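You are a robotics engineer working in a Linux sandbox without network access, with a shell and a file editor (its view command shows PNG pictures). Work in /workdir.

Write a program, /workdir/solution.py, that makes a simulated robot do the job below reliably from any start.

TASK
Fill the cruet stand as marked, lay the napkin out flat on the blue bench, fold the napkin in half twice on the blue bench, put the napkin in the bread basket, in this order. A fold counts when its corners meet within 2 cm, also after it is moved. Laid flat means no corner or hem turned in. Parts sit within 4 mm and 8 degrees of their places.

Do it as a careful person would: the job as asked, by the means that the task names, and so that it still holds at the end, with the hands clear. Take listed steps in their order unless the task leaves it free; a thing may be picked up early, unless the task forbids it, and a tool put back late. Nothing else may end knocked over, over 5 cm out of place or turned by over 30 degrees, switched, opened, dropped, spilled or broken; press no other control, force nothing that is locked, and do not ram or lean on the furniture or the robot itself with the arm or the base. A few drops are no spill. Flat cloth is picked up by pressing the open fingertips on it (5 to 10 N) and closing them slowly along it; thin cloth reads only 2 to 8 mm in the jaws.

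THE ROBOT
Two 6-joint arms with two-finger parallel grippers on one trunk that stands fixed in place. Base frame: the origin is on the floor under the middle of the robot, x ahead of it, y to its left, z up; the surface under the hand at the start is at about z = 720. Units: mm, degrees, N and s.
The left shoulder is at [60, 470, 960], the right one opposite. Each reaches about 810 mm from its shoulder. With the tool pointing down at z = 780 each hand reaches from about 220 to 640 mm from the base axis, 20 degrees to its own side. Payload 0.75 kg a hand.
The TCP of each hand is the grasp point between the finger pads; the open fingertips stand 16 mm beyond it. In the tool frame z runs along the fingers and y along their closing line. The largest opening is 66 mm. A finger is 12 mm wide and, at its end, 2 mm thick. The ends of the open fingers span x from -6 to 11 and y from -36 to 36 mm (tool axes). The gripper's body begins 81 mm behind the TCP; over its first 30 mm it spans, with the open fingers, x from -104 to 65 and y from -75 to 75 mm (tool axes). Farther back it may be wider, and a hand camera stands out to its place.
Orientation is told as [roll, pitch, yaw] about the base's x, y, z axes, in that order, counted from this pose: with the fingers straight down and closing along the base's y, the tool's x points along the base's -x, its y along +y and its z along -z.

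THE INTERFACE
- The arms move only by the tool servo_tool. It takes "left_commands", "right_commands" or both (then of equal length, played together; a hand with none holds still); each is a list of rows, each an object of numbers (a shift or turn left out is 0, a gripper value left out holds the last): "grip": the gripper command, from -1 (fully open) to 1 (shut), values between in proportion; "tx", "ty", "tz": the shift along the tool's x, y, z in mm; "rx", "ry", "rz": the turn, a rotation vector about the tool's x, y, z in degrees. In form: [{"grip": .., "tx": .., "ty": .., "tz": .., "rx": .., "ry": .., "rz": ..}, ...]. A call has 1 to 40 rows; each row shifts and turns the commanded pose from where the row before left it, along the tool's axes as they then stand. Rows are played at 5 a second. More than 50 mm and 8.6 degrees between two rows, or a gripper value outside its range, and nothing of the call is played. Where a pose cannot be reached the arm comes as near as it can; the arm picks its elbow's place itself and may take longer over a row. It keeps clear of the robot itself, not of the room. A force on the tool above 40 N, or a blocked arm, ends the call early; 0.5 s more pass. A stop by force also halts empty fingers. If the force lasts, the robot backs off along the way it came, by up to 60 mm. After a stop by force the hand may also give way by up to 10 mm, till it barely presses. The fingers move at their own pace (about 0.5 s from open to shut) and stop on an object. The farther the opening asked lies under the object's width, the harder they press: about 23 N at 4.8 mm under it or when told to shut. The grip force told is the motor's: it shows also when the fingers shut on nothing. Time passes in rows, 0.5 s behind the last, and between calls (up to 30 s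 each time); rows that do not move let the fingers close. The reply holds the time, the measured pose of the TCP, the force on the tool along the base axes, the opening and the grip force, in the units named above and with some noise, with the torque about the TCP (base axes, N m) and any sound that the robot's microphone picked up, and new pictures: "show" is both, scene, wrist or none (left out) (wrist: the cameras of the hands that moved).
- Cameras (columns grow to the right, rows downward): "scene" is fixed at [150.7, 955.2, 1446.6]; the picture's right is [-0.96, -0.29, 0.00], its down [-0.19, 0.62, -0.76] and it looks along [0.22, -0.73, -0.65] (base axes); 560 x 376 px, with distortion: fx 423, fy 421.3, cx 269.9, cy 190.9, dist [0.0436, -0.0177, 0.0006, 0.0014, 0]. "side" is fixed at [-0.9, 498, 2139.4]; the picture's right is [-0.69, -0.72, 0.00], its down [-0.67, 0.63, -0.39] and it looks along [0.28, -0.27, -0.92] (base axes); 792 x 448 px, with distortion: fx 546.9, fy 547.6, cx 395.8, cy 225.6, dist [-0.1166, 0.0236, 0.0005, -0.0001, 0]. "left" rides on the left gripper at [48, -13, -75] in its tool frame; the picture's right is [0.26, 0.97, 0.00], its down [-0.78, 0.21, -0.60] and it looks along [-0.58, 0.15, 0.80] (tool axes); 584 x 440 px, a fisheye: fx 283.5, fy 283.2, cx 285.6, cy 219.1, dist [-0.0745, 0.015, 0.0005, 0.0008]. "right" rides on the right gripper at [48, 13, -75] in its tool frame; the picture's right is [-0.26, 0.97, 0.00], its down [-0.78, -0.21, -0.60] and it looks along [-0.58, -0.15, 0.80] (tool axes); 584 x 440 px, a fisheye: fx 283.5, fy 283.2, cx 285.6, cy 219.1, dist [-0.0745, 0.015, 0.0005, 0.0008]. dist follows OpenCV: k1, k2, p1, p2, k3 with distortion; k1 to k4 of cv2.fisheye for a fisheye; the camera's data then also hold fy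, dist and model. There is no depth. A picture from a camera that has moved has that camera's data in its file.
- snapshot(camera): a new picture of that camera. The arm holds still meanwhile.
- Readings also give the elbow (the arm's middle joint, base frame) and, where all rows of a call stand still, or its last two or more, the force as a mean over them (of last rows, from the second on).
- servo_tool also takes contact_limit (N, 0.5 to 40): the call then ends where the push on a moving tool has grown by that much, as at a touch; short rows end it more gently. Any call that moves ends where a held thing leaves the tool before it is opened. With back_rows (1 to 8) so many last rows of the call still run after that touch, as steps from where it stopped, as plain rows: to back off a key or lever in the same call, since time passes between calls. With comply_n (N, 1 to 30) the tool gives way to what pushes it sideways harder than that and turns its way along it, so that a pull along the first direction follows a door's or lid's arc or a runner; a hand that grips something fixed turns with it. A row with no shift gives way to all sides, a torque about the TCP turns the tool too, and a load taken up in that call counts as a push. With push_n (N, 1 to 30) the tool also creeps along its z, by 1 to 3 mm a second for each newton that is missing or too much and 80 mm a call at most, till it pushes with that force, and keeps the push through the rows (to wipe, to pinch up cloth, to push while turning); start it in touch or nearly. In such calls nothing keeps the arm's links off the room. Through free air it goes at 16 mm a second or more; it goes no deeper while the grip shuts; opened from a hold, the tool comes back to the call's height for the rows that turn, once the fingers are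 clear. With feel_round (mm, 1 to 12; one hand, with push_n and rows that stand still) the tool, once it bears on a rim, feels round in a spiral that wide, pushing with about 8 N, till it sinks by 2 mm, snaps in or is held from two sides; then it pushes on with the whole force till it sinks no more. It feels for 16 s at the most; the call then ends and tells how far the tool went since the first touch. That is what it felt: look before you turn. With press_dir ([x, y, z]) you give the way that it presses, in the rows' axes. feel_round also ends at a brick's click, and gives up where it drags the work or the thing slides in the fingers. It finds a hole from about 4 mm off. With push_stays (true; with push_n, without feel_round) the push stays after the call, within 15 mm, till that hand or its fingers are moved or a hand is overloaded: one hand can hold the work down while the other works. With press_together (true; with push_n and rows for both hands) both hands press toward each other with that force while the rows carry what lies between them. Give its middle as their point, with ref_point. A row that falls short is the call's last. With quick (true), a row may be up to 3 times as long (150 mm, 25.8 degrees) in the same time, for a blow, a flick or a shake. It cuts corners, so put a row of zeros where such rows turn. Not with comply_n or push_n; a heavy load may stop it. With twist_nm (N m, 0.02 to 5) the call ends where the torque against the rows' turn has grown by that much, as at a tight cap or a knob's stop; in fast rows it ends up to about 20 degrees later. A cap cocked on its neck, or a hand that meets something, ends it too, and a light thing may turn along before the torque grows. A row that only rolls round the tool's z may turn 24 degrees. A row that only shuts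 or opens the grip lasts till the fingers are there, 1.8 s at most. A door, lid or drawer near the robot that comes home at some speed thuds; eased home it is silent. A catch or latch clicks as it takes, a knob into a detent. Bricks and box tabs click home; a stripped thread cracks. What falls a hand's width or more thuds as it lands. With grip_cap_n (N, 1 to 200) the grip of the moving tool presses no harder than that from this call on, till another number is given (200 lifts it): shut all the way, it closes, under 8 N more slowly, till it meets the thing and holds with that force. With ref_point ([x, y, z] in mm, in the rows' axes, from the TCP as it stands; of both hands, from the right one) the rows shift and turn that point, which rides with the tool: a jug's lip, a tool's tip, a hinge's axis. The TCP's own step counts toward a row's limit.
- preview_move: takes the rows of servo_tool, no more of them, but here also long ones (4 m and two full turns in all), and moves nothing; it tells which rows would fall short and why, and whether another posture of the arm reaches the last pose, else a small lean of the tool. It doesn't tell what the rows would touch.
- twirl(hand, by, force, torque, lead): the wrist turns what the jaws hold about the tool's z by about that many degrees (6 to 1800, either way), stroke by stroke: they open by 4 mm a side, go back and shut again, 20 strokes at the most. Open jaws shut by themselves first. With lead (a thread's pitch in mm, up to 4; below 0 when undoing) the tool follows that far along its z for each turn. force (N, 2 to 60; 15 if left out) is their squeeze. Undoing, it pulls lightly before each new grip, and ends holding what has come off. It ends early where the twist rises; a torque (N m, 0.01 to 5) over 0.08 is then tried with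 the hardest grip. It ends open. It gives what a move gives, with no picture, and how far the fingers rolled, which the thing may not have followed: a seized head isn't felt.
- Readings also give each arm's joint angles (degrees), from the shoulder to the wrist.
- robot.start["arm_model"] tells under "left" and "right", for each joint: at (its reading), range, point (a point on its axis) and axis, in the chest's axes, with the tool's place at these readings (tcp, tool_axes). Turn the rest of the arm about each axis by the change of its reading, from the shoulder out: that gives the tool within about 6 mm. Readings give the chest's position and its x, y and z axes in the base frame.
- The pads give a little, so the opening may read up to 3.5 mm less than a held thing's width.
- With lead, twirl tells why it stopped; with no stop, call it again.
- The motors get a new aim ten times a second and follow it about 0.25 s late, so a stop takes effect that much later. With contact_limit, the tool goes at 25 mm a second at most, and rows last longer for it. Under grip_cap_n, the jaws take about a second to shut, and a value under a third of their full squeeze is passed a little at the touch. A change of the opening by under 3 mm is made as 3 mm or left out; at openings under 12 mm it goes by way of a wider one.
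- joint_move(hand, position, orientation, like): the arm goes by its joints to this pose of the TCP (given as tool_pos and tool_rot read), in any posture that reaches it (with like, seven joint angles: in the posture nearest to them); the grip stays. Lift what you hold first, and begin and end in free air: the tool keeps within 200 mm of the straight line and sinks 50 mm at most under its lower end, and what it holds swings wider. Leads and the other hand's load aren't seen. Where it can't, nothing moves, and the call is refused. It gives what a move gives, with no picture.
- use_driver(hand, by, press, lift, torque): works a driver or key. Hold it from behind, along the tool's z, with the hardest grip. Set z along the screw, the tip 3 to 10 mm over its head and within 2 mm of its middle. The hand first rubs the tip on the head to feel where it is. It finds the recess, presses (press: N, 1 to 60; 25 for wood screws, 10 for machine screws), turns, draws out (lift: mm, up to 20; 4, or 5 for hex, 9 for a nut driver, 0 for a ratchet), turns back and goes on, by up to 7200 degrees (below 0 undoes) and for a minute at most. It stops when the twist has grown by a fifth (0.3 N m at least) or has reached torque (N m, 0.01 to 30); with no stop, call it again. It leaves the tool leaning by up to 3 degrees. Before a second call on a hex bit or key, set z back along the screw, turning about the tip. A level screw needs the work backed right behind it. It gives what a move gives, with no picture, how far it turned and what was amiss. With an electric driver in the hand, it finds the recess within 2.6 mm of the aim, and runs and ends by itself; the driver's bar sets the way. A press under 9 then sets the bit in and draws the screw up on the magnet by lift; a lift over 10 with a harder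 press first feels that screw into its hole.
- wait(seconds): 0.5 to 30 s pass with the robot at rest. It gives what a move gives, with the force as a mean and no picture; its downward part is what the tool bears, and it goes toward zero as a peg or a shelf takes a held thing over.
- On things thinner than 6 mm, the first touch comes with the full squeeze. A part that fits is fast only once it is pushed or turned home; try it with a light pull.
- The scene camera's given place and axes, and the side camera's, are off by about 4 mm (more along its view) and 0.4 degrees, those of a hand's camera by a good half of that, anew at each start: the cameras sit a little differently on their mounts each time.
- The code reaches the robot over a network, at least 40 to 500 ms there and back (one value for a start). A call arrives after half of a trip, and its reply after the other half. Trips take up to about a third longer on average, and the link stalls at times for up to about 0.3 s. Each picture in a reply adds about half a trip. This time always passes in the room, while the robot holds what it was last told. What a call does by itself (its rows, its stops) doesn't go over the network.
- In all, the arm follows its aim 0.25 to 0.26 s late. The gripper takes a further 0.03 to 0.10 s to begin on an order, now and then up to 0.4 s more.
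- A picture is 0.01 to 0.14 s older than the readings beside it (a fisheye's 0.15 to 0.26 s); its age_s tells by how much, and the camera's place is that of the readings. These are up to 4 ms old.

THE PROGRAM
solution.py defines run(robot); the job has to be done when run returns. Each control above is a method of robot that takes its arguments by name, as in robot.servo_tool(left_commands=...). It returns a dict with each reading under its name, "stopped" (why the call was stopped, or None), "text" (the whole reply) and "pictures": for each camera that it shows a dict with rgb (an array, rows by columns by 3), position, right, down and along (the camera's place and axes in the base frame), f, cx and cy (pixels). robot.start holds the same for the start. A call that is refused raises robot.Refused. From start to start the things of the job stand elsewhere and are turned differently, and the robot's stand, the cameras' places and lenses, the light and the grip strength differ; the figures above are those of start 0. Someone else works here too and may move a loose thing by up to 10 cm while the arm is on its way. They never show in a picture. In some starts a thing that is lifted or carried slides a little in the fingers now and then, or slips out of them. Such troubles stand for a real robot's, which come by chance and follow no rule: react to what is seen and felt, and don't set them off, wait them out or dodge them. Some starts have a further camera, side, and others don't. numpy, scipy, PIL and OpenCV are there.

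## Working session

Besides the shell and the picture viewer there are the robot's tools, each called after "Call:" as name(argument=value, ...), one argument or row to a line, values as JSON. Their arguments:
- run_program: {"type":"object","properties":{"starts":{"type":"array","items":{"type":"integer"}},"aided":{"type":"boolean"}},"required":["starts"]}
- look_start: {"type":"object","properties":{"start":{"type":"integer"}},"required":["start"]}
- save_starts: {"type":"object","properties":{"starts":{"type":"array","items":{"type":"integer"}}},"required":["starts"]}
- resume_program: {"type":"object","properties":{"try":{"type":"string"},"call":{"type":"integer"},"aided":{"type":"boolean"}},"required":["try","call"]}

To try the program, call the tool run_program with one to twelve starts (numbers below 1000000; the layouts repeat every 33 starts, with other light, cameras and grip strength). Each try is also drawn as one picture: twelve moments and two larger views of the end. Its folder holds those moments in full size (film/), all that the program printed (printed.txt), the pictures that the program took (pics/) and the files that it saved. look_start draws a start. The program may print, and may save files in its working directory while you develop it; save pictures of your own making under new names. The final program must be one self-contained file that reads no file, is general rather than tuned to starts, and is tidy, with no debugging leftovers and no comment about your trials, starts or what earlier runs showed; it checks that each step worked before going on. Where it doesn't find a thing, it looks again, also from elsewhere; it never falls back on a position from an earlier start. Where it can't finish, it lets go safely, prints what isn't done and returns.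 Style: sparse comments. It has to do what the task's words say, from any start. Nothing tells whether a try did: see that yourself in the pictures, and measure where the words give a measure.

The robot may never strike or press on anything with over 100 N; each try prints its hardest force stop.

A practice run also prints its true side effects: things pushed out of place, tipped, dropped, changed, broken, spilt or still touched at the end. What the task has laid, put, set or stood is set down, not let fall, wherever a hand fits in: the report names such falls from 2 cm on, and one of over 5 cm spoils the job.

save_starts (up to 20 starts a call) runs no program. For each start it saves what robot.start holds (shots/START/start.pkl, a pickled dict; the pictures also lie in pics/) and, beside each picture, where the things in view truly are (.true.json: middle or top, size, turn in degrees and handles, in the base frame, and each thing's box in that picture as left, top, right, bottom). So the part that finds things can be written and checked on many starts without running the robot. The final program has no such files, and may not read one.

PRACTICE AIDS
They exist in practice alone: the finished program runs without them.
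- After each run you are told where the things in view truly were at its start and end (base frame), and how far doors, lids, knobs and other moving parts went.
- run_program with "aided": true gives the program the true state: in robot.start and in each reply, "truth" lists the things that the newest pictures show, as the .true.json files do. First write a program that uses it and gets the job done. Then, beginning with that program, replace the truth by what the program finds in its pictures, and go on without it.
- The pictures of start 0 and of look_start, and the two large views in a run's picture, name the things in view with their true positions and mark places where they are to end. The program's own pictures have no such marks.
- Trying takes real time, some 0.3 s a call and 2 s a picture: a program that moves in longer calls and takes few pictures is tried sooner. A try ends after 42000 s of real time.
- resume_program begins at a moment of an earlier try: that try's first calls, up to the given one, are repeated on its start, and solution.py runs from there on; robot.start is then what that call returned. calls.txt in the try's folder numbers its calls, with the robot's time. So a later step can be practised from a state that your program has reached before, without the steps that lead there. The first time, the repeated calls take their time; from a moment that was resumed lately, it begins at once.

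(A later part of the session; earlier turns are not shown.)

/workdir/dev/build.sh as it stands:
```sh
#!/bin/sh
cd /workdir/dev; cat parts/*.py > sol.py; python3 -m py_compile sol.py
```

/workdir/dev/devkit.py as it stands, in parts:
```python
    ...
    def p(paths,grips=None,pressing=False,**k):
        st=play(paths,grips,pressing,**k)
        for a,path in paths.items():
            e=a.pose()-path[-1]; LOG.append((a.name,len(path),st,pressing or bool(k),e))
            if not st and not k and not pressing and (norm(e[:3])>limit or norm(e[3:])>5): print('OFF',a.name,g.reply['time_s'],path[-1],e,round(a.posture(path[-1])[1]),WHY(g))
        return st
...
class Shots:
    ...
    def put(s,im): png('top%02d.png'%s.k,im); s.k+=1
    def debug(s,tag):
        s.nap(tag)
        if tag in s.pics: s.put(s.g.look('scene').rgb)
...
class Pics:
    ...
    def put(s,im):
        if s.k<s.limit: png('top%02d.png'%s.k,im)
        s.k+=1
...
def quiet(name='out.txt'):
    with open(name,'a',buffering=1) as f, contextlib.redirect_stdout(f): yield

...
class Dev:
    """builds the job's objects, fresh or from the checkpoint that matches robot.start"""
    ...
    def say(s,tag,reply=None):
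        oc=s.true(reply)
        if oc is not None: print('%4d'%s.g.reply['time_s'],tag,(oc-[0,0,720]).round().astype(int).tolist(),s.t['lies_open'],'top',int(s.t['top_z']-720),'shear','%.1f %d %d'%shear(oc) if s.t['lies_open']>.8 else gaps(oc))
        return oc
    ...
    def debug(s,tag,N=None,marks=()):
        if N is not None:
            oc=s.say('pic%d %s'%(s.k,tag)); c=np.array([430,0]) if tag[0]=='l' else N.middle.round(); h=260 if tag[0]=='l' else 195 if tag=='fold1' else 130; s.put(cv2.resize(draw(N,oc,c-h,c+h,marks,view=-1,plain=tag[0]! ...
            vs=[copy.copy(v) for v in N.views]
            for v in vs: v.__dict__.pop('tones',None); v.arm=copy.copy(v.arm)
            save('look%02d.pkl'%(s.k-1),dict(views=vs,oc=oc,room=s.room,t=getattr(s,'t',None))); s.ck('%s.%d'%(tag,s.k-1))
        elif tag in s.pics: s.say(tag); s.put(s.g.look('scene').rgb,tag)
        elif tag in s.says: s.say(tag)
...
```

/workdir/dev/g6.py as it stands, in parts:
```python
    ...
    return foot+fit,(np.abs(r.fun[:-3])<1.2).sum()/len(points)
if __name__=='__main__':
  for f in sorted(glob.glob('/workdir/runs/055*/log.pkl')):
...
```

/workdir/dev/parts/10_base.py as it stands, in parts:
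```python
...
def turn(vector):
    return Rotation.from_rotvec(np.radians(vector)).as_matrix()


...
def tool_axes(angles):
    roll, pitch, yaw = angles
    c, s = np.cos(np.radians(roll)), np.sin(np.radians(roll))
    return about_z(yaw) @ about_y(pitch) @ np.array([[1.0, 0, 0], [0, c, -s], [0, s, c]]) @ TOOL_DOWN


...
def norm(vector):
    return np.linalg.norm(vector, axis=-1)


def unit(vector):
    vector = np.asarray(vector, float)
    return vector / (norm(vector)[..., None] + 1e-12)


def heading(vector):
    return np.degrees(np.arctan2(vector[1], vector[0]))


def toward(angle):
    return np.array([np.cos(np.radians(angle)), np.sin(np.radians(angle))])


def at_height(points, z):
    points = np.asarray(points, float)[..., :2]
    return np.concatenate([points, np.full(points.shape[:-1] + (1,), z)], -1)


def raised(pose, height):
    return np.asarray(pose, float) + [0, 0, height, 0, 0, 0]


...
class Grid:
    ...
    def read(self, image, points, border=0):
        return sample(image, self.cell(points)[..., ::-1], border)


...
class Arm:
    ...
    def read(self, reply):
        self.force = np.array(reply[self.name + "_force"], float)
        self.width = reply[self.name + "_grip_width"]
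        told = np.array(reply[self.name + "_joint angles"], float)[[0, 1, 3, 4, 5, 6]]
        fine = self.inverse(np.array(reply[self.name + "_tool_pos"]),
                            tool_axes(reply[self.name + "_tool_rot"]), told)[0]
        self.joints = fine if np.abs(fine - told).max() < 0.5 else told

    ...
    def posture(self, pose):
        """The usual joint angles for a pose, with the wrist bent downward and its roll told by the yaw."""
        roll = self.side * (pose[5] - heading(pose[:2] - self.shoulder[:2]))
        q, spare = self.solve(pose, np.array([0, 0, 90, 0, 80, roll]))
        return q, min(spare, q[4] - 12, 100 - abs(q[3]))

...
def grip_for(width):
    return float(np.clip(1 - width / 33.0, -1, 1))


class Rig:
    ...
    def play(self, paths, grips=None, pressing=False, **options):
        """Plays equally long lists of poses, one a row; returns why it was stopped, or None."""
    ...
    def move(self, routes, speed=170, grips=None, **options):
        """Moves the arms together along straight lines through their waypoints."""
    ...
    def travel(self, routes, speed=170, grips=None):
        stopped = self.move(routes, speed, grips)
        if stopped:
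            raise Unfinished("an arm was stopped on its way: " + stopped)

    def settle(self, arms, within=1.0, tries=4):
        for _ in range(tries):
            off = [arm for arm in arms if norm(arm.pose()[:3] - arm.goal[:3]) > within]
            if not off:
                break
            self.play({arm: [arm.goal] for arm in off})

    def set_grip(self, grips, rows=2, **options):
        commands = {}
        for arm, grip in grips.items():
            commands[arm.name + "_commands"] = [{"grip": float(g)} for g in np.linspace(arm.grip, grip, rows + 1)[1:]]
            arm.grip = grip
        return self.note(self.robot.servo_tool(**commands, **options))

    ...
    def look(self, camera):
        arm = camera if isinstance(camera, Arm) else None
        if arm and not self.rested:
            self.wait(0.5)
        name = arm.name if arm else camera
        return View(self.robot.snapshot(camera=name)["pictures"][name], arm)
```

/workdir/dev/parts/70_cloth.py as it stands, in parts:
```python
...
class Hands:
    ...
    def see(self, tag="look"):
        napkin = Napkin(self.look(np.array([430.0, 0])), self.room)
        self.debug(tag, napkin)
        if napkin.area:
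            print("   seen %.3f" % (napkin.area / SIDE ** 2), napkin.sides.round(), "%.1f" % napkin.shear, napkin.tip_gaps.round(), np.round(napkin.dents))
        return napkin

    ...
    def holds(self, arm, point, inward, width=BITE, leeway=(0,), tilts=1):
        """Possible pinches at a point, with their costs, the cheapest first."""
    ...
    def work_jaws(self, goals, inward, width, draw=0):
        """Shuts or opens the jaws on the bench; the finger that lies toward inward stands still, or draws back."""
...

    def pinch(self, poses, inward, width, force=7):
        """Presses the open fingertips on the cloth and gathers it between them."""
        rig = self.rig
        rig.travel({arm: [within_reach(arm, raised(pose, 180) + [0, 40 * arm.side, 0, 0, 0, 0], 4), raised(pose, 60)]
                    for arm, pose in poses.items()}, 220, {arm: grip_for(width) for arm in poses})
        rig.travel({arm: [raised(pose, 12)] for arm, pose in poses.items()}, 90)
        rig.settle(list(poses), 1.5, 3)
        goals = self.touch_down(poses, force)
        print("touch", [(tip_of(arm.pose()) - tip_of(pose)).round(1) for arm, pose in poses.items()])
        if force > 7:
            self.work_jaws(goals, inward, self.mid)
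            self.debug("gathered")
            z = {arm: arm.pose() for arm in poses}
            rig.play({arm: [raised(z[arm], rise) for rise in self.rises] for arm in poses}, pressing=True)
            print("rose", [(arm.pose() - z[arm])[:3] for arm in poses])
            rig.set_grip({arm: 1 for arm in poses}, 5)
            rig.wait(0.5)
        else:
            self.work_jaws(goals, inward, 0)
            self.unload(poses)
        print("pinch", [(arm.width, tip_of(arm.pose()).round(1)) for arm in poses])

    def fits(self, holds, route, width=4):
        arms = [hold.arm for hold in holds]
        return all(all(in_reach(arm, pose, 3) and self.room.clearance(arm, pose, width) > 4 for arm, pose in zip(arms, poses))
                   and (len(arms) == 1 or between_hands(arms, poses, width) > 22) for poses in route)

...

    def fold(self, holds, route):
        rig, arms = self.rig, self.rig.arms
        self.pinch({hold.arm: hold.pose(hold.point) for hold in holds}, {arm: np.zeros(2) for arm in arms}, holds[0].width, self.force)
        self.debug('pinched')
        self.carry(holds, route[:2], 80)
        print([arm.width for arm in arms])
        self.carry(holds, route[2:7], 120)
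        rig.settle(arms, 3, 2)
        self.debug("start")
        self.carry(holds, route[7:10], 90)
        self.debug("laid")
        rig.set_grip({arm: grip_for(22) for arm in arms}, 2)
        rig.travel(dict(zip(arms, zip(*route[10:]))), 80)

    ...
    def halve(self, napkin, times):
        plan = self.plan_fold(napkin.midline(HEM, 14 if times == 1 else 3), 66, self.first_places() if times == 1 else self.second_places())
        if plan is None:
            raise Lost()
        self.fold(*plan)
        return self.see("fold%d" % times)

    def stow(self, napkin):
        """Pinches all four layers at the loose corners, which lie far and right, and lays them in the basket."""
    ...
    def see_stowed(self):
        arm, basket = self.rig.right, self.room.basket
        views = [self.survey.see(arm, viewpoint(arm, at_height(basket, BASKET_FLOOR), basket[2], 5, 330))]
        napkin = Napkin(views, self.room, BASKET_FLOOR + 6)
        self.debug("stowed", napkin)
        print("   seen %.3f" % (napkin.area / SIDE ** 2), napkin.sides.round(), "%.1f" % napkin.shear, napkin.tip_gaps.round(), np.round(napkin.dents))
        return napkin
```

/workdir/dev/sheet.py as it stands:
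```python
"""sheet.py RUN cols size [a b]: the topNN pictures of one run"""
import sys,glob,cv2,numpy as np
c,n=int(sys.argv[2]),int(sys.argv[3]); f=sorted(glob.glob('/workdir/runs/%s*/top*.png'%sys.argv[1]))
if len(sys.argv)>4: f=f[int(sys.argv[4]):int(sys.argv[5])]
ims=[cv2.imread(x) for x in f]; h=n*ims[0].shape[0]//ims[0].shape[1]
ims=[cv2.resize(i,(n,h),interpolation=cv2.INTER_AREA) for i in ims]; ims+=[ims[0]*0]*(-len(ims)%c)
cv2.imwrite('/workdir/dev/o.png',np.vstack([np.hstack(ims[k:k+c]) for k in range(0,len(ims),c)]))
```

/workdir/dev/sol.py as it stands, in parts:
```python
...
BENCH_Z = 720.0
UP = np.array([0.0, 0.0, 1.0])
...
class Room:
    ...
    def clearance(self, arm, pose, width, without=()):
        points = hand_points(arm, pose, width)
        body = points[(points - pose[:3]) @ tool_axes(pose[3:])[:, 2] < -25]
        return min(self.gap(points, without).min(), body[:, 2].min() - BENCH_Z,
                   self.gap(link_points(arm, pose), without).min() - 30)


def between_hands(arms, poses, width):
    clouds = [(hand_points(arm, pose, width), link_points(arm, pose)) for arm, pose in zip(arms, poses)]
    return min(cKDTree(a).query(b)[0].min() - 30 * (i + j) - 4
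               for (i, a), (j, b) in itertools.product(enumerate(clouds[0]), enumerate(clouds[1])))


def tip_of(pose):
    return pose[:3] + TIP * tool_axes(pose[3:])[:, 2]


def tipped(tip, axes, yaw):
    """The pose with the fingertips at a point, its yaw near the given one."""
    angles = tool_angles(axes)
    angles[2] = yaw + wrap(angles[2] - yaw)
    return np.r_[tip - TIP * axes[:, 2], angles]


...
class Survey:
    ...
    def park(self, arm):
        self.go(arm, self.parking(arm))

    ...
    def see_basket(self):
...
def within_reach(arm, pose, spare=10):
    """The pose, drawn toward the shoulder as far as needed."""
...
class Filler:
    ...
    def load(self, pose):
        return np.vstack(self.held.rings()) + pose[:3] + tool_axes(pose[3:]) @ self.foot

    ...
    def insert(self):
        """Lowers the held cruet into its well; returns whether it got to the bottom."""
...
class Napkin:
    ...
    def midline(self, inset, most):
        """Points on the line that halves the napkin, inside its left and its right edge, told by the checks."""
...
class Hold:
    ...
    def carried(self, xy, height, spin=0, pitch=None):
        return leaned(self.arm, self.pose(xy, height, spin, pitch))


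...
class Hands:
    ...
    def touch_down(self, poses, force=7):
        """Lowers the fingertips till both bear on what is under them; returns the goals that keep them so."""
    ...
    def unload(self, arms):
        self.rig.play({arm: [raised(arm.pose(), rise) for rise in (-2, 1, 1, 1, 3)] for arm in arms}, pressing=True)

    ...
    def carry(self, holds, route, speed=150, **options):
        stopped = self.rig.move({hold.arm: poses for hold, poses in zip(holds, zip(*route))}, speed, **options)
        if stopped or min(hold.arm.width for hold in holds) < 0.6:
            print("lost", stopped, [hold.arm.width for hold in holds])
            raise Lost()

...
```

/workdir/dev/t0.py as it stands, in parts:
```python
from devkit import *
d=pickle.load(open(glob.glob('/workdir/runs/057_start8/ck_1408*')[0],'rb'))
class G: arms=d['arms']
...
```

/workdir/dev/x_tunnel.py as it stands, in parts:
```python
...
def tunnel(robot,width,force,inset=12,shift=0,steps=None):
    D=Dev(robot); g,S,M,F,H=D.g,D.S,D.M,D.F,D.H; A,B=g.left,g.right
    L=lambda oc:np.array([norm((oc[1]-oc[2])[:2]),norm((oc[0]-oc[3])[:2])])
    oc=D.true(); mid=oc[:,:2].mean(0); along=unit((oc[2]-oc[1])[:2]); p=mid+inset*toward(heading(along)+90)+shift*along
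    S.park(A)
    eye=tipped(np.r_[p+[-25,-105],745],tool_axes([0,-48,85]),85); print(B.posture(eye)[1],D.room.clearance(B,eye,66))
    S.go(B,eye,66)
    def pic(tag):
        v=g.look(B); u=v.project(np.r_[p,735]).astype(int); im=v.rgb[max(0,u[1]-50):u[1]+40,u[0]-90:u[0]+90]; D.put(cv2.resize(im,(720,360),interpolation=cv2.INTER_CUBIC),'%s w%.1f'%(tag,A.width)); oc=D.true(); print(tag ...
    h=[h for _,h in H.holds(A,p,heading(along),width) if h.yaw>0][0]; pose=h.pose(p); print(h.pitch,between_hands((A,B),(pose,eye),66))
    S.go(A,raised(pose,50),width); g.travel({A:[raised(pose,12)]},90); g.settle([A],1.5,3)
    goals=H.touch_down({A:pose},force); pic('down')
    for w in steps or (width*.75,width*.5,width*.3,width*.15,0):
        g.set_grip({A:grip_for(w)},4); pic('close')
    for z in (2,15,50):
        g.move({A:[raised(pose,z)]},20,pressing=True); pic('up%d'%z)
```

Call:
resume_program(
  try="057_start8",
  call=956,
  aided=true,
)

```text
start 8: the program ran to its end; ended at 1496 s after 64 calls; force stops 0; side effects: cs basket was pushed out of place; picture: runs/066_start8/film.png
truly, at the start (base frame, mm): cruet stand middle [321.0, 403.0, 798.0], turned -84.0 degrees; oil flask middle [387.0, 566.0, 783.0], turned 9.0 degrees; vinegar flask middle [448.0, 458.0, 783.0], turned -168.0 degrees; salt shaker middle [500.0, 372.0, 752.0], turned 114.0 degrees; pepper shaker middle [546.0, 271.0, 752.0], turned 164.0 degrees; toothpick pot middle [487.0, 537.0, 753.0], turned 34.0 degrees; napkin middle [419.0, 93.0, 740.0], its own corners [[357.0, 101.0, 721.0], [449.0, 6.0, 721.0], [428.0, 176.0, 748.0], [354.0, 200.0, 721.0]], 20% lying open; blue bench top [490.0, 110.0, 720.0], turned -90.0 degrees; bread basket top [405.0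, -210.0, 726.0], turned -90.0 degrees; bread basket middle [405.0, -210.0, 735.0], turned -90.0 degrees
truly, at the end (base frame, mm): cruet stand middle [320.0, 403.0, 798.0], turned -84.0 degrees; oil flask middle [343.0, 450.0, 791.0], turned -19.0 degrees; vinegar flask middle [351.0, 364.0, 791.0], turned -156.0 degrees; salt shaker middle [276.0, 455.0, 760.0], turned 82.0 degrees; pepper shaker middle [290.0, 345.0, 760.0], turned -162.0 degrees; toothpick pot middle [283.0, 399.0, 761.0], turned 58.0 degrees; napkin middle [445.0, -27.0, 728.0], its own corners [[326.0, -137.0, 721.0], [329.0, -117.0, 728.0], [521.0, -97.0, 730.0], [490.0, -57.0, 720.0]], 40% lying open; blue bench top [490.0, 110.0, 720.0], turned -90.0 degrees; bread basket top [407.0, -373.0, 726.0], turned -90.0 degrees; bread basket middle [407.0, -373.0, 735.0], turned -90.0 degrees; leaflet middle [863.0, 145.0, 903.0], turned -91.0 degrees
165 38 18 10 [(2.1, [38.0, 30.0])] lifted 1.8 [62. 26.] ends [20. -4.] [-16.  -9.]
66 38 9 1 [(3.7, [10.0, 14.0])] lifted 1.6 [24.  3.] ends [21. 28.] [1. 0.]
66 66 9 10 [(24.6, [24.0, 26.0]), (4.8, [71.0, 88.0])] lifted 3.0 [ 85. 137.] ends [-21.   2.] [39. -4.]
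```

```bash
cd /workdir; python3 - <<'E'
s=open('dev/x_tunnel.py').read()
a=s.index("    S.go(A,raised(pose,50),width)")
s=s[:a]+'''    S.go(A,raised(pose,50),width)
    for k,bite in enumerate(steps):
        if k: H.unload([A]); g.travel({A:[raised(pose,8)]},60)
        g.set_grip({A:grip_for(bite[0])},3); g.travel({A:[raised(pose,12)]},90); g.settle([A],1.5,3)
        goals=H.touch_down({A:pose},force)
        if k: pic('down')
        for w in bite[1:]:
            g.set_grip({A:grip_for(w)},4); pic('close')
    for z in (15,50):
        g.move({A:[raised(pose,z)]},20,pressing=True); pic('up%d'%z)
'''
open('dev/x_tunnel.py','w').write(s)
E
cat > solution.py <<'E'
import sys; sys.path.insert(0,'/workdir/dev')
from x_tunnel import *
def run(robot): tunnel(robot,66,12,steps=[(42,20),(66,50,35,20,10,0)])
E
```

```text
(no output)
```

Call:
resume_program(
  try="057_start8",
  call=956,
  aided=true,
)

```text
start 8: the program ran to its end; ended at 1466 s after 54 calls; force stops 0; side effects: cs basket was pushed out of place; cs napkin is still touched; picture: runs/067_start8/film.png
truly, at the start (base frame, mm): cruet stand middle [321.0, 403.0, 798.0], turned -84.0 degrees; oil flask middle [387.0, 566.0, 783.0], turned 9.0 degrees; vinegar flask middle [448.0, 458.0, 783.0], turned -168.0 degrees; salt shaker middle [500.0, 372.0, 752.0], turned 114.0 degrees; pepper shaker middle [546.0, 271.0, 752.0], turned 164.0 degrees; toothpick pot middle [487.0, 537.0, 753.0], turned 34.0 degrees; napkin middle [419.0, 93.0, 740.0], its own corners [[357.0, 101.0, 721.0], [449.0, 6.0, 721.0], [428.0, 176.0, 748.0], [354.0, 200.0, 721.0]], 20% lying open; blue bench top [490.0, 110.0, 720.0], turned -90.0 degrees; bread basket top [405.0, -210.0, 726.0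], turned -90.0 degrees; bread basket middle [405.0, -210.0, 735.0], turned -90.0 degrees
truly, at the end (base frame, mm): cruet stand middle [320.0, 403.0, 798.0], turned -84.0 degrees; oil flask middle [343.0, 450.0, 791.0], turned -19.0 degrees; vinegar flask middle [351.0, 364.0, 791.0], turned -156.0 degrees; salt shaker middle [276.0, 455.0, 760.0], turned 82.0 degrees; pepper shaker middle [290.0, 345.0, 760.0], turned -162.0 degrees; toothpick pot middle [283.0, 399.0, 761.0], turned 58.0 degrees; napkin middle [419.0, -23.0, 744.0], its own corners [[333.0, -121.0, 721.0], [337.0, -120.0, 726.0], [518.0, -110.0, 726.0], [532.0, -104.0, 721.0]], 36% lying open; blue bench top [490.0, 110.0, 720.0], turned -90.0 degrees; bread basket top [407.0, -373.0, 726.0], turned -90.0 degrees; bread basket middle [407.0, -373.0, 735.0], turned -90.0 degrees
4.5405947914603075 7.720320353682837
24 86.96520989868324
close 18.4 717.3 [299.8 304.9] [[3, 1, 5], [2, 1, -3]]
down 66.0 717.3 [301.9 306.9] [[3, 0, 5], [2, 1, -3]]
close 48.8 717.2 [285.1 290.2] [[3, 0, 5], [2, 1, -3]]
close 34.5 717.3 [268.1 273.1] [[3, 0, 5], [2, 1, -3]]
close 18.9 717.2 [249. 254.] [[2, 1, 5], [3, 0, -3]]
close 9.2 717.3 [233.9 242.1] [[4, 1, 5], [4, 1, -3]]
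close 4.6 717.2 [228.7 242.1] [[4, 1, 5], [9, 4, -3]]
up15 4.1 741.5 [220.6 239.2] [[5, 1, 5], [13, 7, -3]]
up50 4.1 773.3 [181.3 199.7] [[4, 1, 5], [14, 6, -5]]
```

```bash
cd /workdir; python3 dev/sheet.py 067 3 420
```

```text
(no output)
```

View /workdir/dev/o.png

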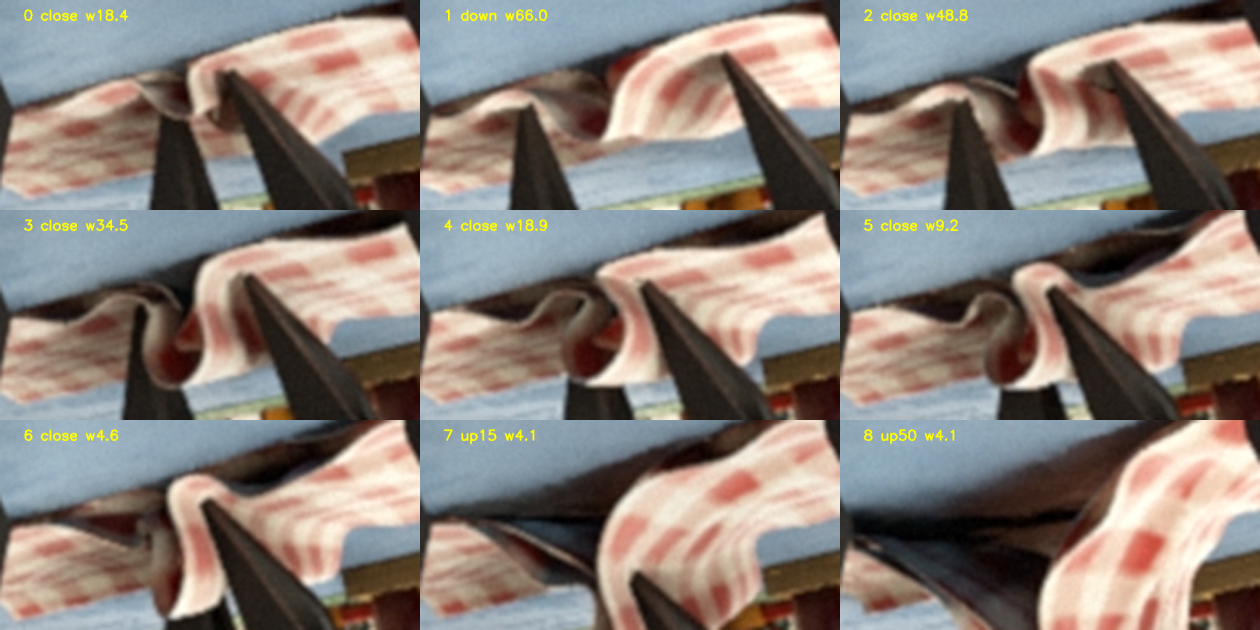

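```bash
cd /workdir; python3 - <<'E'
s=open('dev/parts/70_cloth.py').read()
a=s.index("    def pinch(self"); b=s.index("    def fits(self")
s=s[:a]+'''    def approach(self, poses, width):
        rig = self.rig
        rig.travel({arm: [within_reach(arm, raised(pose, 180) + [0, 40 * arm.side, 0, 0, 0, 0], 4), raised(pose, 60)]
                    for arm, pose in poses.items()}, 220, {arm: grip_for(width) for arm in poses})
        rig.travel({arm: [raised(pose, 12)] for arm, pose in poses.items()}, 90)

    def bite(self, poses, inward, width, force=7):
        """Presses the open fingertips on the cloth and gathers it between them."""
        self.rig.settle(list(poses), 1.5, 3)
        goals = self.touch_down(poses, force)
        print("touch", [(tip_of(arm.pose()) - tip_of(pose)).round(1) for arm, pose in poses.items()])
        self.work_jaws(goals, inward, width)
        self.unload(poses)

    def pinch(self, poses, inward, width):
        self.approach(poses, width)
        self.bite(poses, inward, 0)
        print("pinch", [(arm.width, tip_of(arm.pose()).round(1)) for arm in poses])

    def pinch_layers(self, poses):
        """Raises a small ridge, then a tall one from it, so that the lower layer rises inside the upper one."""
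        rig, evenly = self.rig, {arm: np.zeros(2) for arm in poses}
        hover = lambda height: rig.travel({arm: [raised(pose, height)] for arm, pose in poses.items()}, 50)
        self.approach(poses, 42)
        self.bite(poses, evenly, 20, 12)
        self.debug("gathered")
        hover(10)
        rig.set_grip({arm: -1 for arm in poses}, 4)
        self.bite(poses, evenly, 22, 12)
        self.debug("gathered")
        hover(8)
        rig.settle(list(poses), 2, 2)
        rig.set_grip({arm: 1 for arm in poses}, 6)
        print("pinch", [(arm.width, tip_of(arm.pose()).round(1)) for arm in poses])

'''+s[b:]
s=s.replace('''    def fold(self, holds, route):
        rig, arms = self.rig, self.rig.arms
        self.pinch({hold.arm: hold.pose(hold.point) for hold in holds}, {arm: np.zeros(2) for arm in arms}, holds[0].width, self.force)
''','''    def fold(self, holds, route, layers):
        rig, arms = self.rig, self.rig.arms
        poses = {hold.arm: hold.pose(hold.point) for hold in holds}
        if layers == 1:
            self.pinch(poses, {arm: np.zeros(2) for arm in arms}, 66)
        else:
            self.pinch_layers(poses)
''').replace("self.fold(*plan)","self.fold(*plan, times)")
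open('dev/parts/70_cloth.py','w').write(s)
E
dev/build.sh; cat > solution.py <<'E'
import sys; sys.path.insert(0,'/workdir/dev')
from devkit import *
def run(robot):
    D=Dev(robot); g,S,M,F,H=D.g,D.S,D.M,D.F,D.H; err=''
    D.says=('start','pinched','gathered','over')
    try:
        with quiet(): N=H.see('fold1')
        N=H.halve(N,2); S.park(g.left); S.see_basket(); H.stow(N); H.see_stowed()
    except (Unfinished,Lost) as e: err=repr(e)
    print(err)
E
```

```text
(no output)
```

Call:
resume_program(
  try="057_start8",
  call=956,
  aided=true,
)

```text
start 8: the program ran to its end; ended at 1521 s after 74 calls; force stops 0; side effects: cs basket was pushed out of place; picture: runs/068_start8/film.png
truly, at the start (base frame, mm): cruet stand middle [321.0, 403.0, 798.0], turned -84.0 degrees; oil flask middle [387.0, 566.0, 783.0], turned 9.0 degrees; vinegar flask middle [448.0, 458.0, 783.0], turned -168.0 degrees; salt shaker middle [500.0, 372.0, 752.0], turned 114.0 degrees; pepper shaker middle [546.0, 271.0, 752.0], turned 164.0 degrees; toothpick pot middle [487.0, 537.0, 753.0], turned 34.0 degrees; napkin middle [419.0, 93.0, 740.0], its own corners [[357.0, 101.0, 721.0], [449.0, 6.0, 721.0], [428.0, 176.0, 748.0], [354.0, 200.0, 721.0]], 20% lying open; blue bench top [490.0, 110.0, 720.0], turned -90.0 degrees; bread basket top [405.0, -210.0, 726.0], turned -90.0 degrees; bread basket middle [405.0, -210.0, 735.0], turned -90.0 degrees
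truly, at the end (base frame, mm): cruet stand middle [320.0, 403.0, 798.0], turned -84.0 degrees; oil flask middle [343.0, 450.0, 791.0], turned -19.0 degrees; vinegar flask middle [351.0, 364.0, 791.0], turned -156.0 degrees; salt shaker middle [276.0, 455.0, 760.0], turned 82.0 degrees; pepper shaker middle [290.0, 345.0, 760.0], turned -162.0 degrees; toothpick pot middle [283.0, 399.0, 761.0], turned 58.0 degrees; napkin middle [376.0, -266.0, 737.0], its own corners [[384.0, -158.0, 721.0], [450.0, -172.0, 721.0], [472.0, -448.0, 727.0], [452.0, -199.0, 722.0]], 36% lying open; blue bench top [490.0, 110.0, 720.0], turned -90.0 degrees; bread basket top [407.0, -373.0, 726.0], turned -90.0 degrees; bread basket middle [407.0, -373.0, 735.0], turned -90.0 degrees
midline [-0.8  1.6] [1.5 1.5]
fold (array([290,   0]), 90, array([-1.,  0.]), 60) [(-87, -24), (-87, 0)]
touch [array([-2.4,  1.6, -2.8]), array([-0.9, -1.4, -2.6])]
1430 gathered [[267, -85, 1], [270, -84, 6], [575, -61, 5], [582, -59, 1]] 0.47 top 19 shear {(1, 0): [3, 1, 5], (3, 2): [7, 2, -4]}
touch [array([-0.9,  2.9, -2.5]), array([-0.9, -1.9, -2.6])]
1445 gathered [[287, -83, 1], [290, -81, 6], [553, -63, 5], [564, -58, 1]] 0.41 top 33 shear {(1, 0): [3, 2, 5], (3, 2): [11, 5, -4]}
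pinch [(2.5, array([409.7,  73.5, 733.4])), (9.0, array([418.8, -60.5, 732.7]))]
1449 pinched [[288, -84, 1], [293, -82, 6], [553, -62, 5], [564, -57, 1]] 0.41 top 33 shear {(1, 0): [5, 2, 5], (3, 2): [11, 5, -4]}
[2.5, 9.0]
1454 start [[459, -19, 1], [478, -87, 23], [511, -69, 9], [473, -7, 2]] 0.1 top 173 shear {(1, 0): [19, -68, 22], (2, 0): [51, -51, 8], (2, 1): [33, 17, -14], (3, 0): [14, 12, 1], (3, 2): [-38, 63, -7]}
1468 pic1 fold2 [[429, -18, 1], [418, -88, 1], [437, -67, 3], [478, 14, 1]] 0.29 top 32 shear {(1, 0): [-11, -70, 0], (2, 0): [7, -49, 2], (2, 1): [19, 21, 2], (3, 0): [49, 31, 0]}
   seen 0.298 [184. 183. 190. 173.] 12.2 [10. 13. 26.  0.] [17. 24.]
touch [array([-1.7, -1.3, -2.8])]
pinch [(1.8, array([400.8, -41.8, 724.7]))]
layers 1.8
1500 over [[396, -159, 1], [456, -195, 1], [359, -320, 241], [450, -226, 6]] 0.24 top 250 shear {(1, 0): [60, -36, 0], (3, 1): [-6, -31, 5]}
1519 pic2 stowed [[390, -157, 1], [456, -171, 1], [480, -446, 7], [458, -198, 2]] 0.36 top 50 shear {(1, 0): [66, -13, 0], (3, 0): [68, -40, 1], (3, 1): [2, -27, 1]}
   seen 0.323 [200. 262. 147. 194.] -28.5 [ 1.  6.  7. 16.] [10. 17.]
```

```bash
cd /workdir; python3 dev/sheet.py 068 3 400
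```

```text
(no output)
```

View /workdir/dev/o.png

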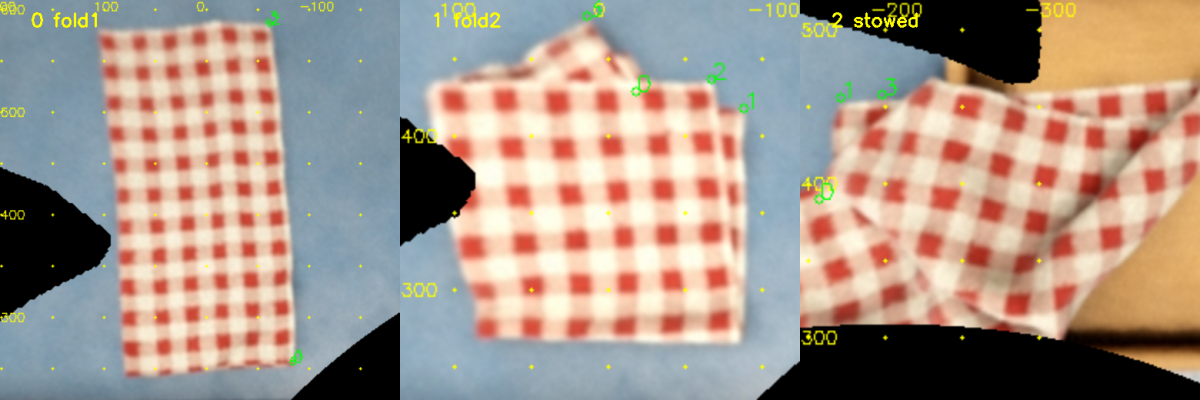

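```bash
cd /workdir; python3 - <<'E'
s=open('dev/parts/70_cloth.py').read()
a=s.index("        hover = lambda height"); b=s.index("    def fits(self")
s=s[:a]+'''        self.approach(poses, self.bites[0][0])
        for count, (wide, narrow) in enumerate(self.bites):
            if count:
                rig.travel({arm: [raised(pose, 10)] for arm, pose in poses.items()}, 50)
                rig.set_grip({arm: grip_for(wide) for arm in poses}, 4)
            self.bite(poses, evenly, narrow, 12)
            self.debug("gathered")
        print("pinch", [(arm.width, tip_of(arm.pose()).round(1)) for arm in poses])

'''+s[b:]
s=s.replace('''        print("touch", [(tip_of(arm.pose()) - tip_of(pose)).round(1) for arm, pose in poses.items()])\n''','')
open('dev/parts/70_cloth.py','w').write(s)
E
dev/build.sh; cat > solution.py <<'E'
import sys; sys.path.insert(0,'/workdir/dev')
from devkit import *
def run(robot):
    D=Dev(robot); g,S,M,F,H=D.g,D.S,D.M,D.F,D.H; err=''
    D.says=('start','gathered'); H.bites=[(42,22),(56,36),(62,0)]
    try:
        with quiet(): N=H.see('fold1')
        N=H.halve(N,2)
    except (Unfinished,Lost) as e: err=repr(e)
    print(err)
E
```

```text
(no output)
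```

Call:
resume_program(
  try="057_start8",
  call=956,
  aided=true,
)

```text
start 8: the program ran to its end; ended at 1479 s after 50 calls; force stops 0; side effects: cs basket was pushed out of place; picture: runs/069_start8/film.png
truly, at the start (base frame, mm): cruet stand middle [321.0, 403.0, 798.0], turned -84.0 degrees; oil flask middle [387.0, 566.0, 783.0], turned 9.0 degrees; vinegar flask middle [448.0, 458.0, 783.0], turned -168.0 degrees; salt shaker middle [500.0, 372.0, 752.0], turned 114.0 degrees; pepper shaker middle [546.0, 271.0, 752.0], turned 164.0 degrees; toothpick pot middle [487.0, 537.0, 753.0], turned 34.0 degrees; napkin middle [419.0, 93.0, 740.0], its own corners [[357.0, 101.0, 721.0], [449.0, 6.0, 721.0], [428.0, 176.0, 748.0], [354.0, 200.0, 721.0]], 20% lying open; blue bench top [490.0, 110.0, 720.0], turned -90.0 degrees; bread basket top [405.0, -210.0, 726.0], turned -90.0 degrees; bread basket middle [405.0, -210.0, 735.0], turned -90.0 degrees
truly, at the end (base frame, mm): cruet stand middle [320.0, 403.0, 798.0], turned -84.0 degrees; oil flask middle [343.0, 450.0, 791.0], turned -19.0 degrees; vinegar flask middle [351.0, 364.0, 791.0], turned -156.0 degrees; salt shaker middle [276.0, 455.0, 760.0], turned 82.0 degrees; pepper shaker middle [290.0, 345.0, 760.0], turned -162.0 degrees; toothpick pot middle [283.0, 399.0, 761.0], turned 58.0 degrees; napkin middle [330.0, -2.0, 725.0], its own corners [[419.0, -70.0, 721.0], [391.0, -82.0, 721.0], [409.0, -78.0, 727.0], [425.0, -66.0, 721.0]], 26% lying open; blue bench top [490.0, 110.0, 720.0], turned -90.0 degrees; bread basket top [407.0, -373.0, 726.0], turned -90.0 degrees; bread basket middle [407.0, -373.0, 735.0], turned -90.0 degrees
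midline [-0.8  1.6] [1.5 1.5]
fold (array([290,   0]), 90, array([-1.,  0.]), 60) [(-87, -24), (-87, 0)]
1430 gathered [[264, -84, 1], [271, -83, 6], [579, -59, 5], [582, -58, 1]] 0.47 top 18 shear {(1, 0): [7, 1, 5], (3, 2): [3, 1, -4]}
1444 gathered [[271, -83, 1], [279, -82, 6], [571, -55, 5], [576, -53, 1]] 0.45 top 28 shear {(1, 0): [8, 1, 5], (3, 2): [5, 2, -4]}
1456 gathered [[291, -79, 1], [311, -81, 6], [542, -53, 7], [555, -47, 1]] 0.38 top 45 shear {(1, 0): [20, -2, 5], (3, 2): [13, 6, -6]}
pinch [(2.1, array([408.5,  76.7, 720.8])), (4.1, array([416.5, -63.6, 724.6]))]
[2.1, 3.2]
1462 start [[483, -68, 16], [485, -78, 47], [512, -72, 36], [500, -61, 19]] 0.07 top 197 shear {(1, 0): [2, -10, 31], (2, 0): [29, -4, 20], (2, 1): [27, 6, -11], (3, 0): [17, 7, 3], (3, 1): [15, 17, -28], (3, 2): [-12, 11, -17]}
1476 pic1 fold2 [[424, -69, 1], [396, -81, 1], [414, -77, 7], [430, -65, 1]] 0.26 top 28 shear {(1, 0): [-28, -12, 0], (2, 0): [-10, -8, 6], (2, 1): [18, 4, 6], (3, 0): [6, 4, 0], (3, 1): [34, 16, 0], (3, 2): [16, 12, -6]}
   seen 0.271 [185. 165. 172. 169.] -0.2 [ 5. 14.  5.  6.] [10.  3.]
```

```bash
cd /workdir; cat > solution.py <<'E'
import sys; sys.path.insert(0,'/workdir/dev')
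from devkit import *
def run(robot):
    D=Dev(robot); g,S,M,F,H=D.g,D.S,D.M,D.F,D.H; A,B=g.arms
    with quiet(): N=H.see('fold1')
    pl,pr=N.midline(0,3); across=unit(pl-pr); W=48; d=36+2
    hl=[h for _,h in H.holds(A,pl-17*across,heading(across)+90,66,tilts=9) if h.yaw>0 and h.pitch>=30][0]
    hr=H.holds(B,pr+(d-W/2)*across,heading(across),W)[0][1]
    poses={A:hl.pose(hl.point),B:hr.pose(hr.point)}; p=poses[B]
    poses[B]=tipped(tip_of(p),turn(3.3*np.cross(at_height(across,0),UP))@tool_axes(p[3:]),p[5])
    print(hl.yaw,hl.pitch,hr.yaw,between_hands(g.arms,[poses[A],hr.pose(hr.shut)],66))
    g.travel({a:[within_reach(a,raised(p,180)+[0,40*a.side,0,0,0,0],4),raised(p,60)] for a,p in poses.items()},220,{A:-1,B:grip_for(W)})
    g.travel({a:[raised(p,12)] for a,p in poses.items()},90)
    H.bite({B:poses[B]},{B:across},0,8); D.say('wall'); H.bite({A:poses[A]},{A:np.zeros(2)},0,8); D.say('ridge'); print(A.width,B.width)
    span=norm(hl.point-hr.shut); mid=(hl.point+hr.shut)/2; hang=132; holds=[hl,hr]
    for h in holds: h.spin=90-heading(across)
    def bar(at,z,extra=24):
        a,b=H.bar(holds,at,span,z); return [a,raised(b,extra)]
    end=np.array([290,10.]); ah=toward(180); drag=60; start=end-(hang+drag)*ah
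    H.carry(holds,[bar(mid,50),bar(mid,hang+45)],80); H.carry(holds,[bar(start,hang+45),bar(start,hang+18)],120); g.settle(g.arms,3,2); D.say('start'); print(A.width,B.width)
    H.carry(holds,[bar(start+(drag+20)*ah,hang-25),bar(end-10*ah,20),[bar(end,8)[0],bar(end+22*ah,10,0)[1]]],90); D.say('laid')
    g.set_grip({a:grip_for(22) for a in g.arms},2)
    g.travel({A:[bar(end+25*ah,11)[0],bar(end+25*ah,70)[0]],B:[raised(B.goal,5),raised(B.goal,70)]},80)
    H.see('fold2')
E
```

```text
(no output)
```

Call:
resume_program(
  try="057_start8",
  call=956,
  aided=true,
)

```text
start 8: the program ran to its end; ended at 1476 s after 36 calls; force stops 0; side effects: cs basket was pushed out of place; picture: runs/070_start8/film.png
truly, at the start (base frame, mm): cruet stand middle [321.0, 403.0, 798.0], turned -84.0 degrees; oil flask middle [387.0, 566.0, 783.0], turned 9.0 degrees; vinegar flask middle [448.0, 458.0, 783.0], turned -168.0 degrees; salt shaker middle [500.0, 372.0, 752.0], turned 114.0 degrees; pepper shaker middle [546.0, 271.0, 752.0], turned 164.0 degrees; toothpick pot middle [487.0, 537.0, 753.0], turned 34.0 degrees; napkin middle [419.0, 93.0, 740.0], its own corners [[357.0, 101.0, 721.0], [449.0, 6.0, 721.0], [428.0, 176.0, 748.0], [354.0, 200.0, 721.0]], 20% lying open; blue bench top [490.0, 110.0, 720.0], turned -90.0 degrees; bread basket top [405.0, -210.0, 726.0], turned -90.0 degrees; bread basket middle [405.0, -210.0, 735.0], turned -90.0 degrees
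truly, at the end (base frame, mm): cruet stand middle [320.0, 403.0, 798.0], turned -84.0 degrees; oil flask middle [343.0, 450.0, 791.0], turned -19.0 degrees; vinegar flask middle [351.0, 364.0, 791.0], turned -156.0 degrees; salt shaker middle [276.0, 455.0, 760.0], turned 82.0 degrees; pepper shaker middle [290.0, 345.0, 760.0], turned -162.0 degrees; toothpick pot middle [283.0, 399.0, 761.0], turned 58.0 degrees; napkin middle [326.0, -4.0, 727.0], its own corners [[366.0, -92.0, 723.0], [340.0, -98.0, 721.0], [416.0, -89.0, 723.0], [417.0, -84.0, 721.0]], 27% lying open; blue bench top [490.0, 110.0, 720.0], turned -90.0 degrees; bread basket top [407.0, -373.0, 726.0], turned -90.0 degrees; bread basket middle [407.0, -373.0, 735.0], turned -90.0 degrees
midline [-0.8  1.6] [1.2 1.2]
93.45328512705174 30 3.453285127051757 18.28668230838891
1428 wall [[274, -89, 1], [275, -88, 6], [573, -66, 3], [572, -67, 1]] 0.46 top 18 shear {(1, 0): [1, 1, 5], (3, 2): [-1, -1, -2]}
1443 ridge [[268, -62, 1], [269, -57, 5], [574, -42, 3], [572, -46, 1]] 0.42 top 26 shear {(1, 0): [1, 5, 4], (3, 2): [-2, -4, -2]}
9.0 2.3
1449 start [[496, -78, 47], [450, -85, 59], [506, -97, 59], [508, -85, 36]] 0.11 top 192 shear {(1, 0): [-46, -6, 12], (2, 0): [10, -19, 12], (2, 1): [56, -13, 0], (3, 0): [12, -7, -11], (3, 1): [58, -1, -23], (3, 2): [2, 12, -23]}
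9.0 2.3
1454 laid [[370, -92, 3], [345, -98, 1], [415, -96, 3], [418, -89, 1]] 0.26 top 37 shear {(1, 0): [-25, -5, -2], (2, 0): [45, -4, 0], (2, 1): [70, 2, 2], (3, 0): [48, 3, -2], (3, 1): [73, 9, 0], (3, 2): [3, 7, -2]}
1473 pic1 fold2 [[371, -91, 3], [345, -98, 1], [421, -88, 3], [422, -83, 1]] 0.27 top 37 shear {(1, 0): [-26, -6, -2], (2, 0): [50, 3, 0], (2, 1): [76, 10, 2], (3, 0): [51, 8, -2], (3, 1): [77, 15, 0], (3, 2): [1, 5, -2]}
   seen 0.267 [196. 172. 161. 160.] 4.0 [ 9. 12.  1.  5.] [10.  9.]
```

```bash
cd /workdir; cp solution.py dev/x_b.py; python3 dev/sheet.py 070 1 440 1 2
```

```text
(no output)
```

View /workdir/dev/o.png

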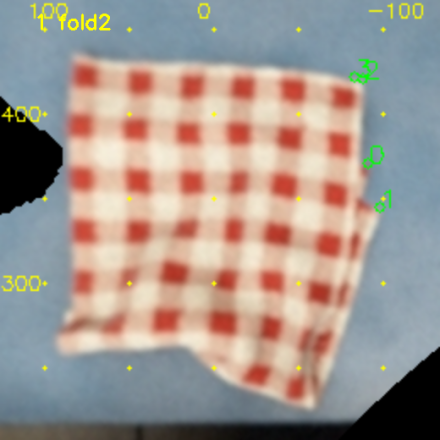

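```bash
cd /workdir; cat > dev/x_h.py <<'E'
from devkit import *
def scoop(arm,tip,across,width,roll=52):
    """lower fingertip at tip"""
    a=at_height(across,0); z=np.sin(np.radians(roll))*a-np.cos(np.radians(roll))*UP; up=np.cross(z,np.cross(UP,a)); up*=np.sign(up[2])
    out=[]
    for s in (1,-1):
        axes=np.array([np.cross(s*up,z),s*up,z]).T
        out.append(tipped(tip+width/2*up,axes,heading(tip[:2]-arm.shoulder[:2])))
    return out
def go(robot,bites=((46,30),(66,30)),off=0):
    D=Dev(robot); g,S,M,F,H=D.g,D.S,D.M,D.F,D.H; A,B=g.arms
    with quiet(): N=H.see('fold1')
    pl,pr=N.midline(2,3); across=unit(pl-pr); pr=pr+off*toward(heading(across)-90)
    hl=[h for _,h in H.holds(A,pl-15*across,heading(across)+90,66,tilts=9) if h.yaw>0 and h.pitch>=24][0]
    hr=[h for _,h in H.holds(B,pr+14*across,heading(across)+90,66,tilts=9) if h.yaw>0 and h.pitch<=-12][0]
    poses={A:hl.pose(hl.point),B:hr.pose(hr.point)}; ev={a:np.zeros(2) for a in poses}
    H.approach(poses,bites[0][0])
    for k,(w,n) in enumerate(bites):
        if k: g.travel({a:[raised(p,10)] for a,p in poses.items()},50); g.set_grip({a:grip_for(w) for a in poses},4)
        H.bite(poses,ev,n,10); D.say('bite')
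    g.set_grip({B:grip_for(56)},2); g.travel({B:[raised(poses[B],70)]}); H.bite({A:poses[A]},ev,0,8); D.say('left')
    k=int(np.argmax([B.posture(p)[1] for p in scoop(B,at_height(pr,730),across,56)]))
    at=lambda xy,z,w,ac=across:scoop(B,at_height(xy,BENCH_Z+z),ac,w)[k]
    g.travel({B:[at(pr-40*across,50,56),at(pr-20*across,8,56)]},120); g.settle([B],1.5,3); D.put(cv2.resize(g.look(B).rgb,(520,520)))
    g.travel({B:[at(pr+20*across,6,56),at(pr+22*across,42,56)]},50); D.put(cv2.resize(g.look(B).rgb,(520,520)))
    ws=np.r_[np.linspace(56,0,10),0]; g.play({B:[at(pr+22*across,42,w) for w in ws]},{B:[grip_for(w) for w in ws]}); D.say('clamp'); print(A.width,B.width)
    shut=pr+22*across; span=norm(hl.point-shut); mid=(hl.point+shut)/2; hang=132; hl.spin=90-heading(across); Y=toward(90)
    def bar(c,z,extra=26,ahead=0): return [hl.carried(c+span/2*Y,z,hl.spin),at(c-span/2*Y+ahead*toward(180),z+extra,0,Y)]
    holds=[hl,hr]; end=np.array([290,10.]); ah=toward(180); drag=60; start=end-(hang+drag)*ah
    H.carry(holds,[bar(mid,50),bar(mid,hang+45)],80); H.carry(holds,[bar(start,hang+45),bar(start,hang+18)],120); g.settle(g.arms,3,2); D.say('start'); print(A.width,B.width)
    H.carry(holds,[bar(start+(drag+20)*ah,hang-25,22,10),bar(end-10*ah,20,10,20),bar(end,8,12,22)],90); D.say('laid')
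    c=end-span/2*Y+22*ah
    ws=np.linspace(0,20,4); g.play({B:[at(c,18,w,Y) for w in ws]},{B:[grip_for(w) for w in ws]})
    g.travel({B:[at(c-35*Y,18,20,Y),at(c-45*Y,80,20,Y)]},60)
    g.set_grip({A:grip_for(22)},2); g.travel({A:[bar(end+25*ah,11)[0],bar(end+25*ah,70)[0]]},80)
    H.see('fold2')
if __name__=='__main__':
    d=pickle.load(open(glob.glob('/workdir/runs/057_start8/ck_1408*')[0],'rb')); B=d['arms'][1]
    for p in ([415,-62,726],[415,-100,770],[482,-50,900],[268,-50,738]):
        print([(q[3:].round(),B.posture(q)[0].round(),round(B.posture(q)[1]),round(d['room'].clearance(B,q,56))) for q in scoop(B,np.array(p,float),toward(90),56)])
E
cd dev; python3 x_h.py | sed 's/array//g'; cd ..; cat > solution.py <<'E'
import sys; sys.path.insert(0,'/workdir/dev')
from x_h import *
def run(robot): go(robot)
E
```

```text
[(([52.,  0., -0.]), ([ 35.,  47.,  96.,  91.,  41., -45.]), 9, 22), (([-52.,   0., 180.]), ([  35.,   47.,   96.,   91.,   41., -225.]), -50, 22)]
[(([52.,  0.,  0.]), ([ 31.,  38., 104.,  86.,  44., -42.]), 14, 60), (([-52.,   0., 180.]), ([  31.,   38.,  104.,   86.,   44., -222.]), -47, 60)]
[(([52.,  0.,  0.]), ([32., 36., 77., 59., 53., -3.]), 34, 181), (([-52.,   0., 180.]), ([  32.,   36.,   77.,   59.,   53., -183.]), -8, 181)]
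[(([52.,  0., -0.]), ([ 52.,  35., 121., -55., -34., 110.]), -46, 22), (([-52.,   0., 180.]), ([ 52.,  35., 121., -55., -34., -70.]), -46, -24)]
```

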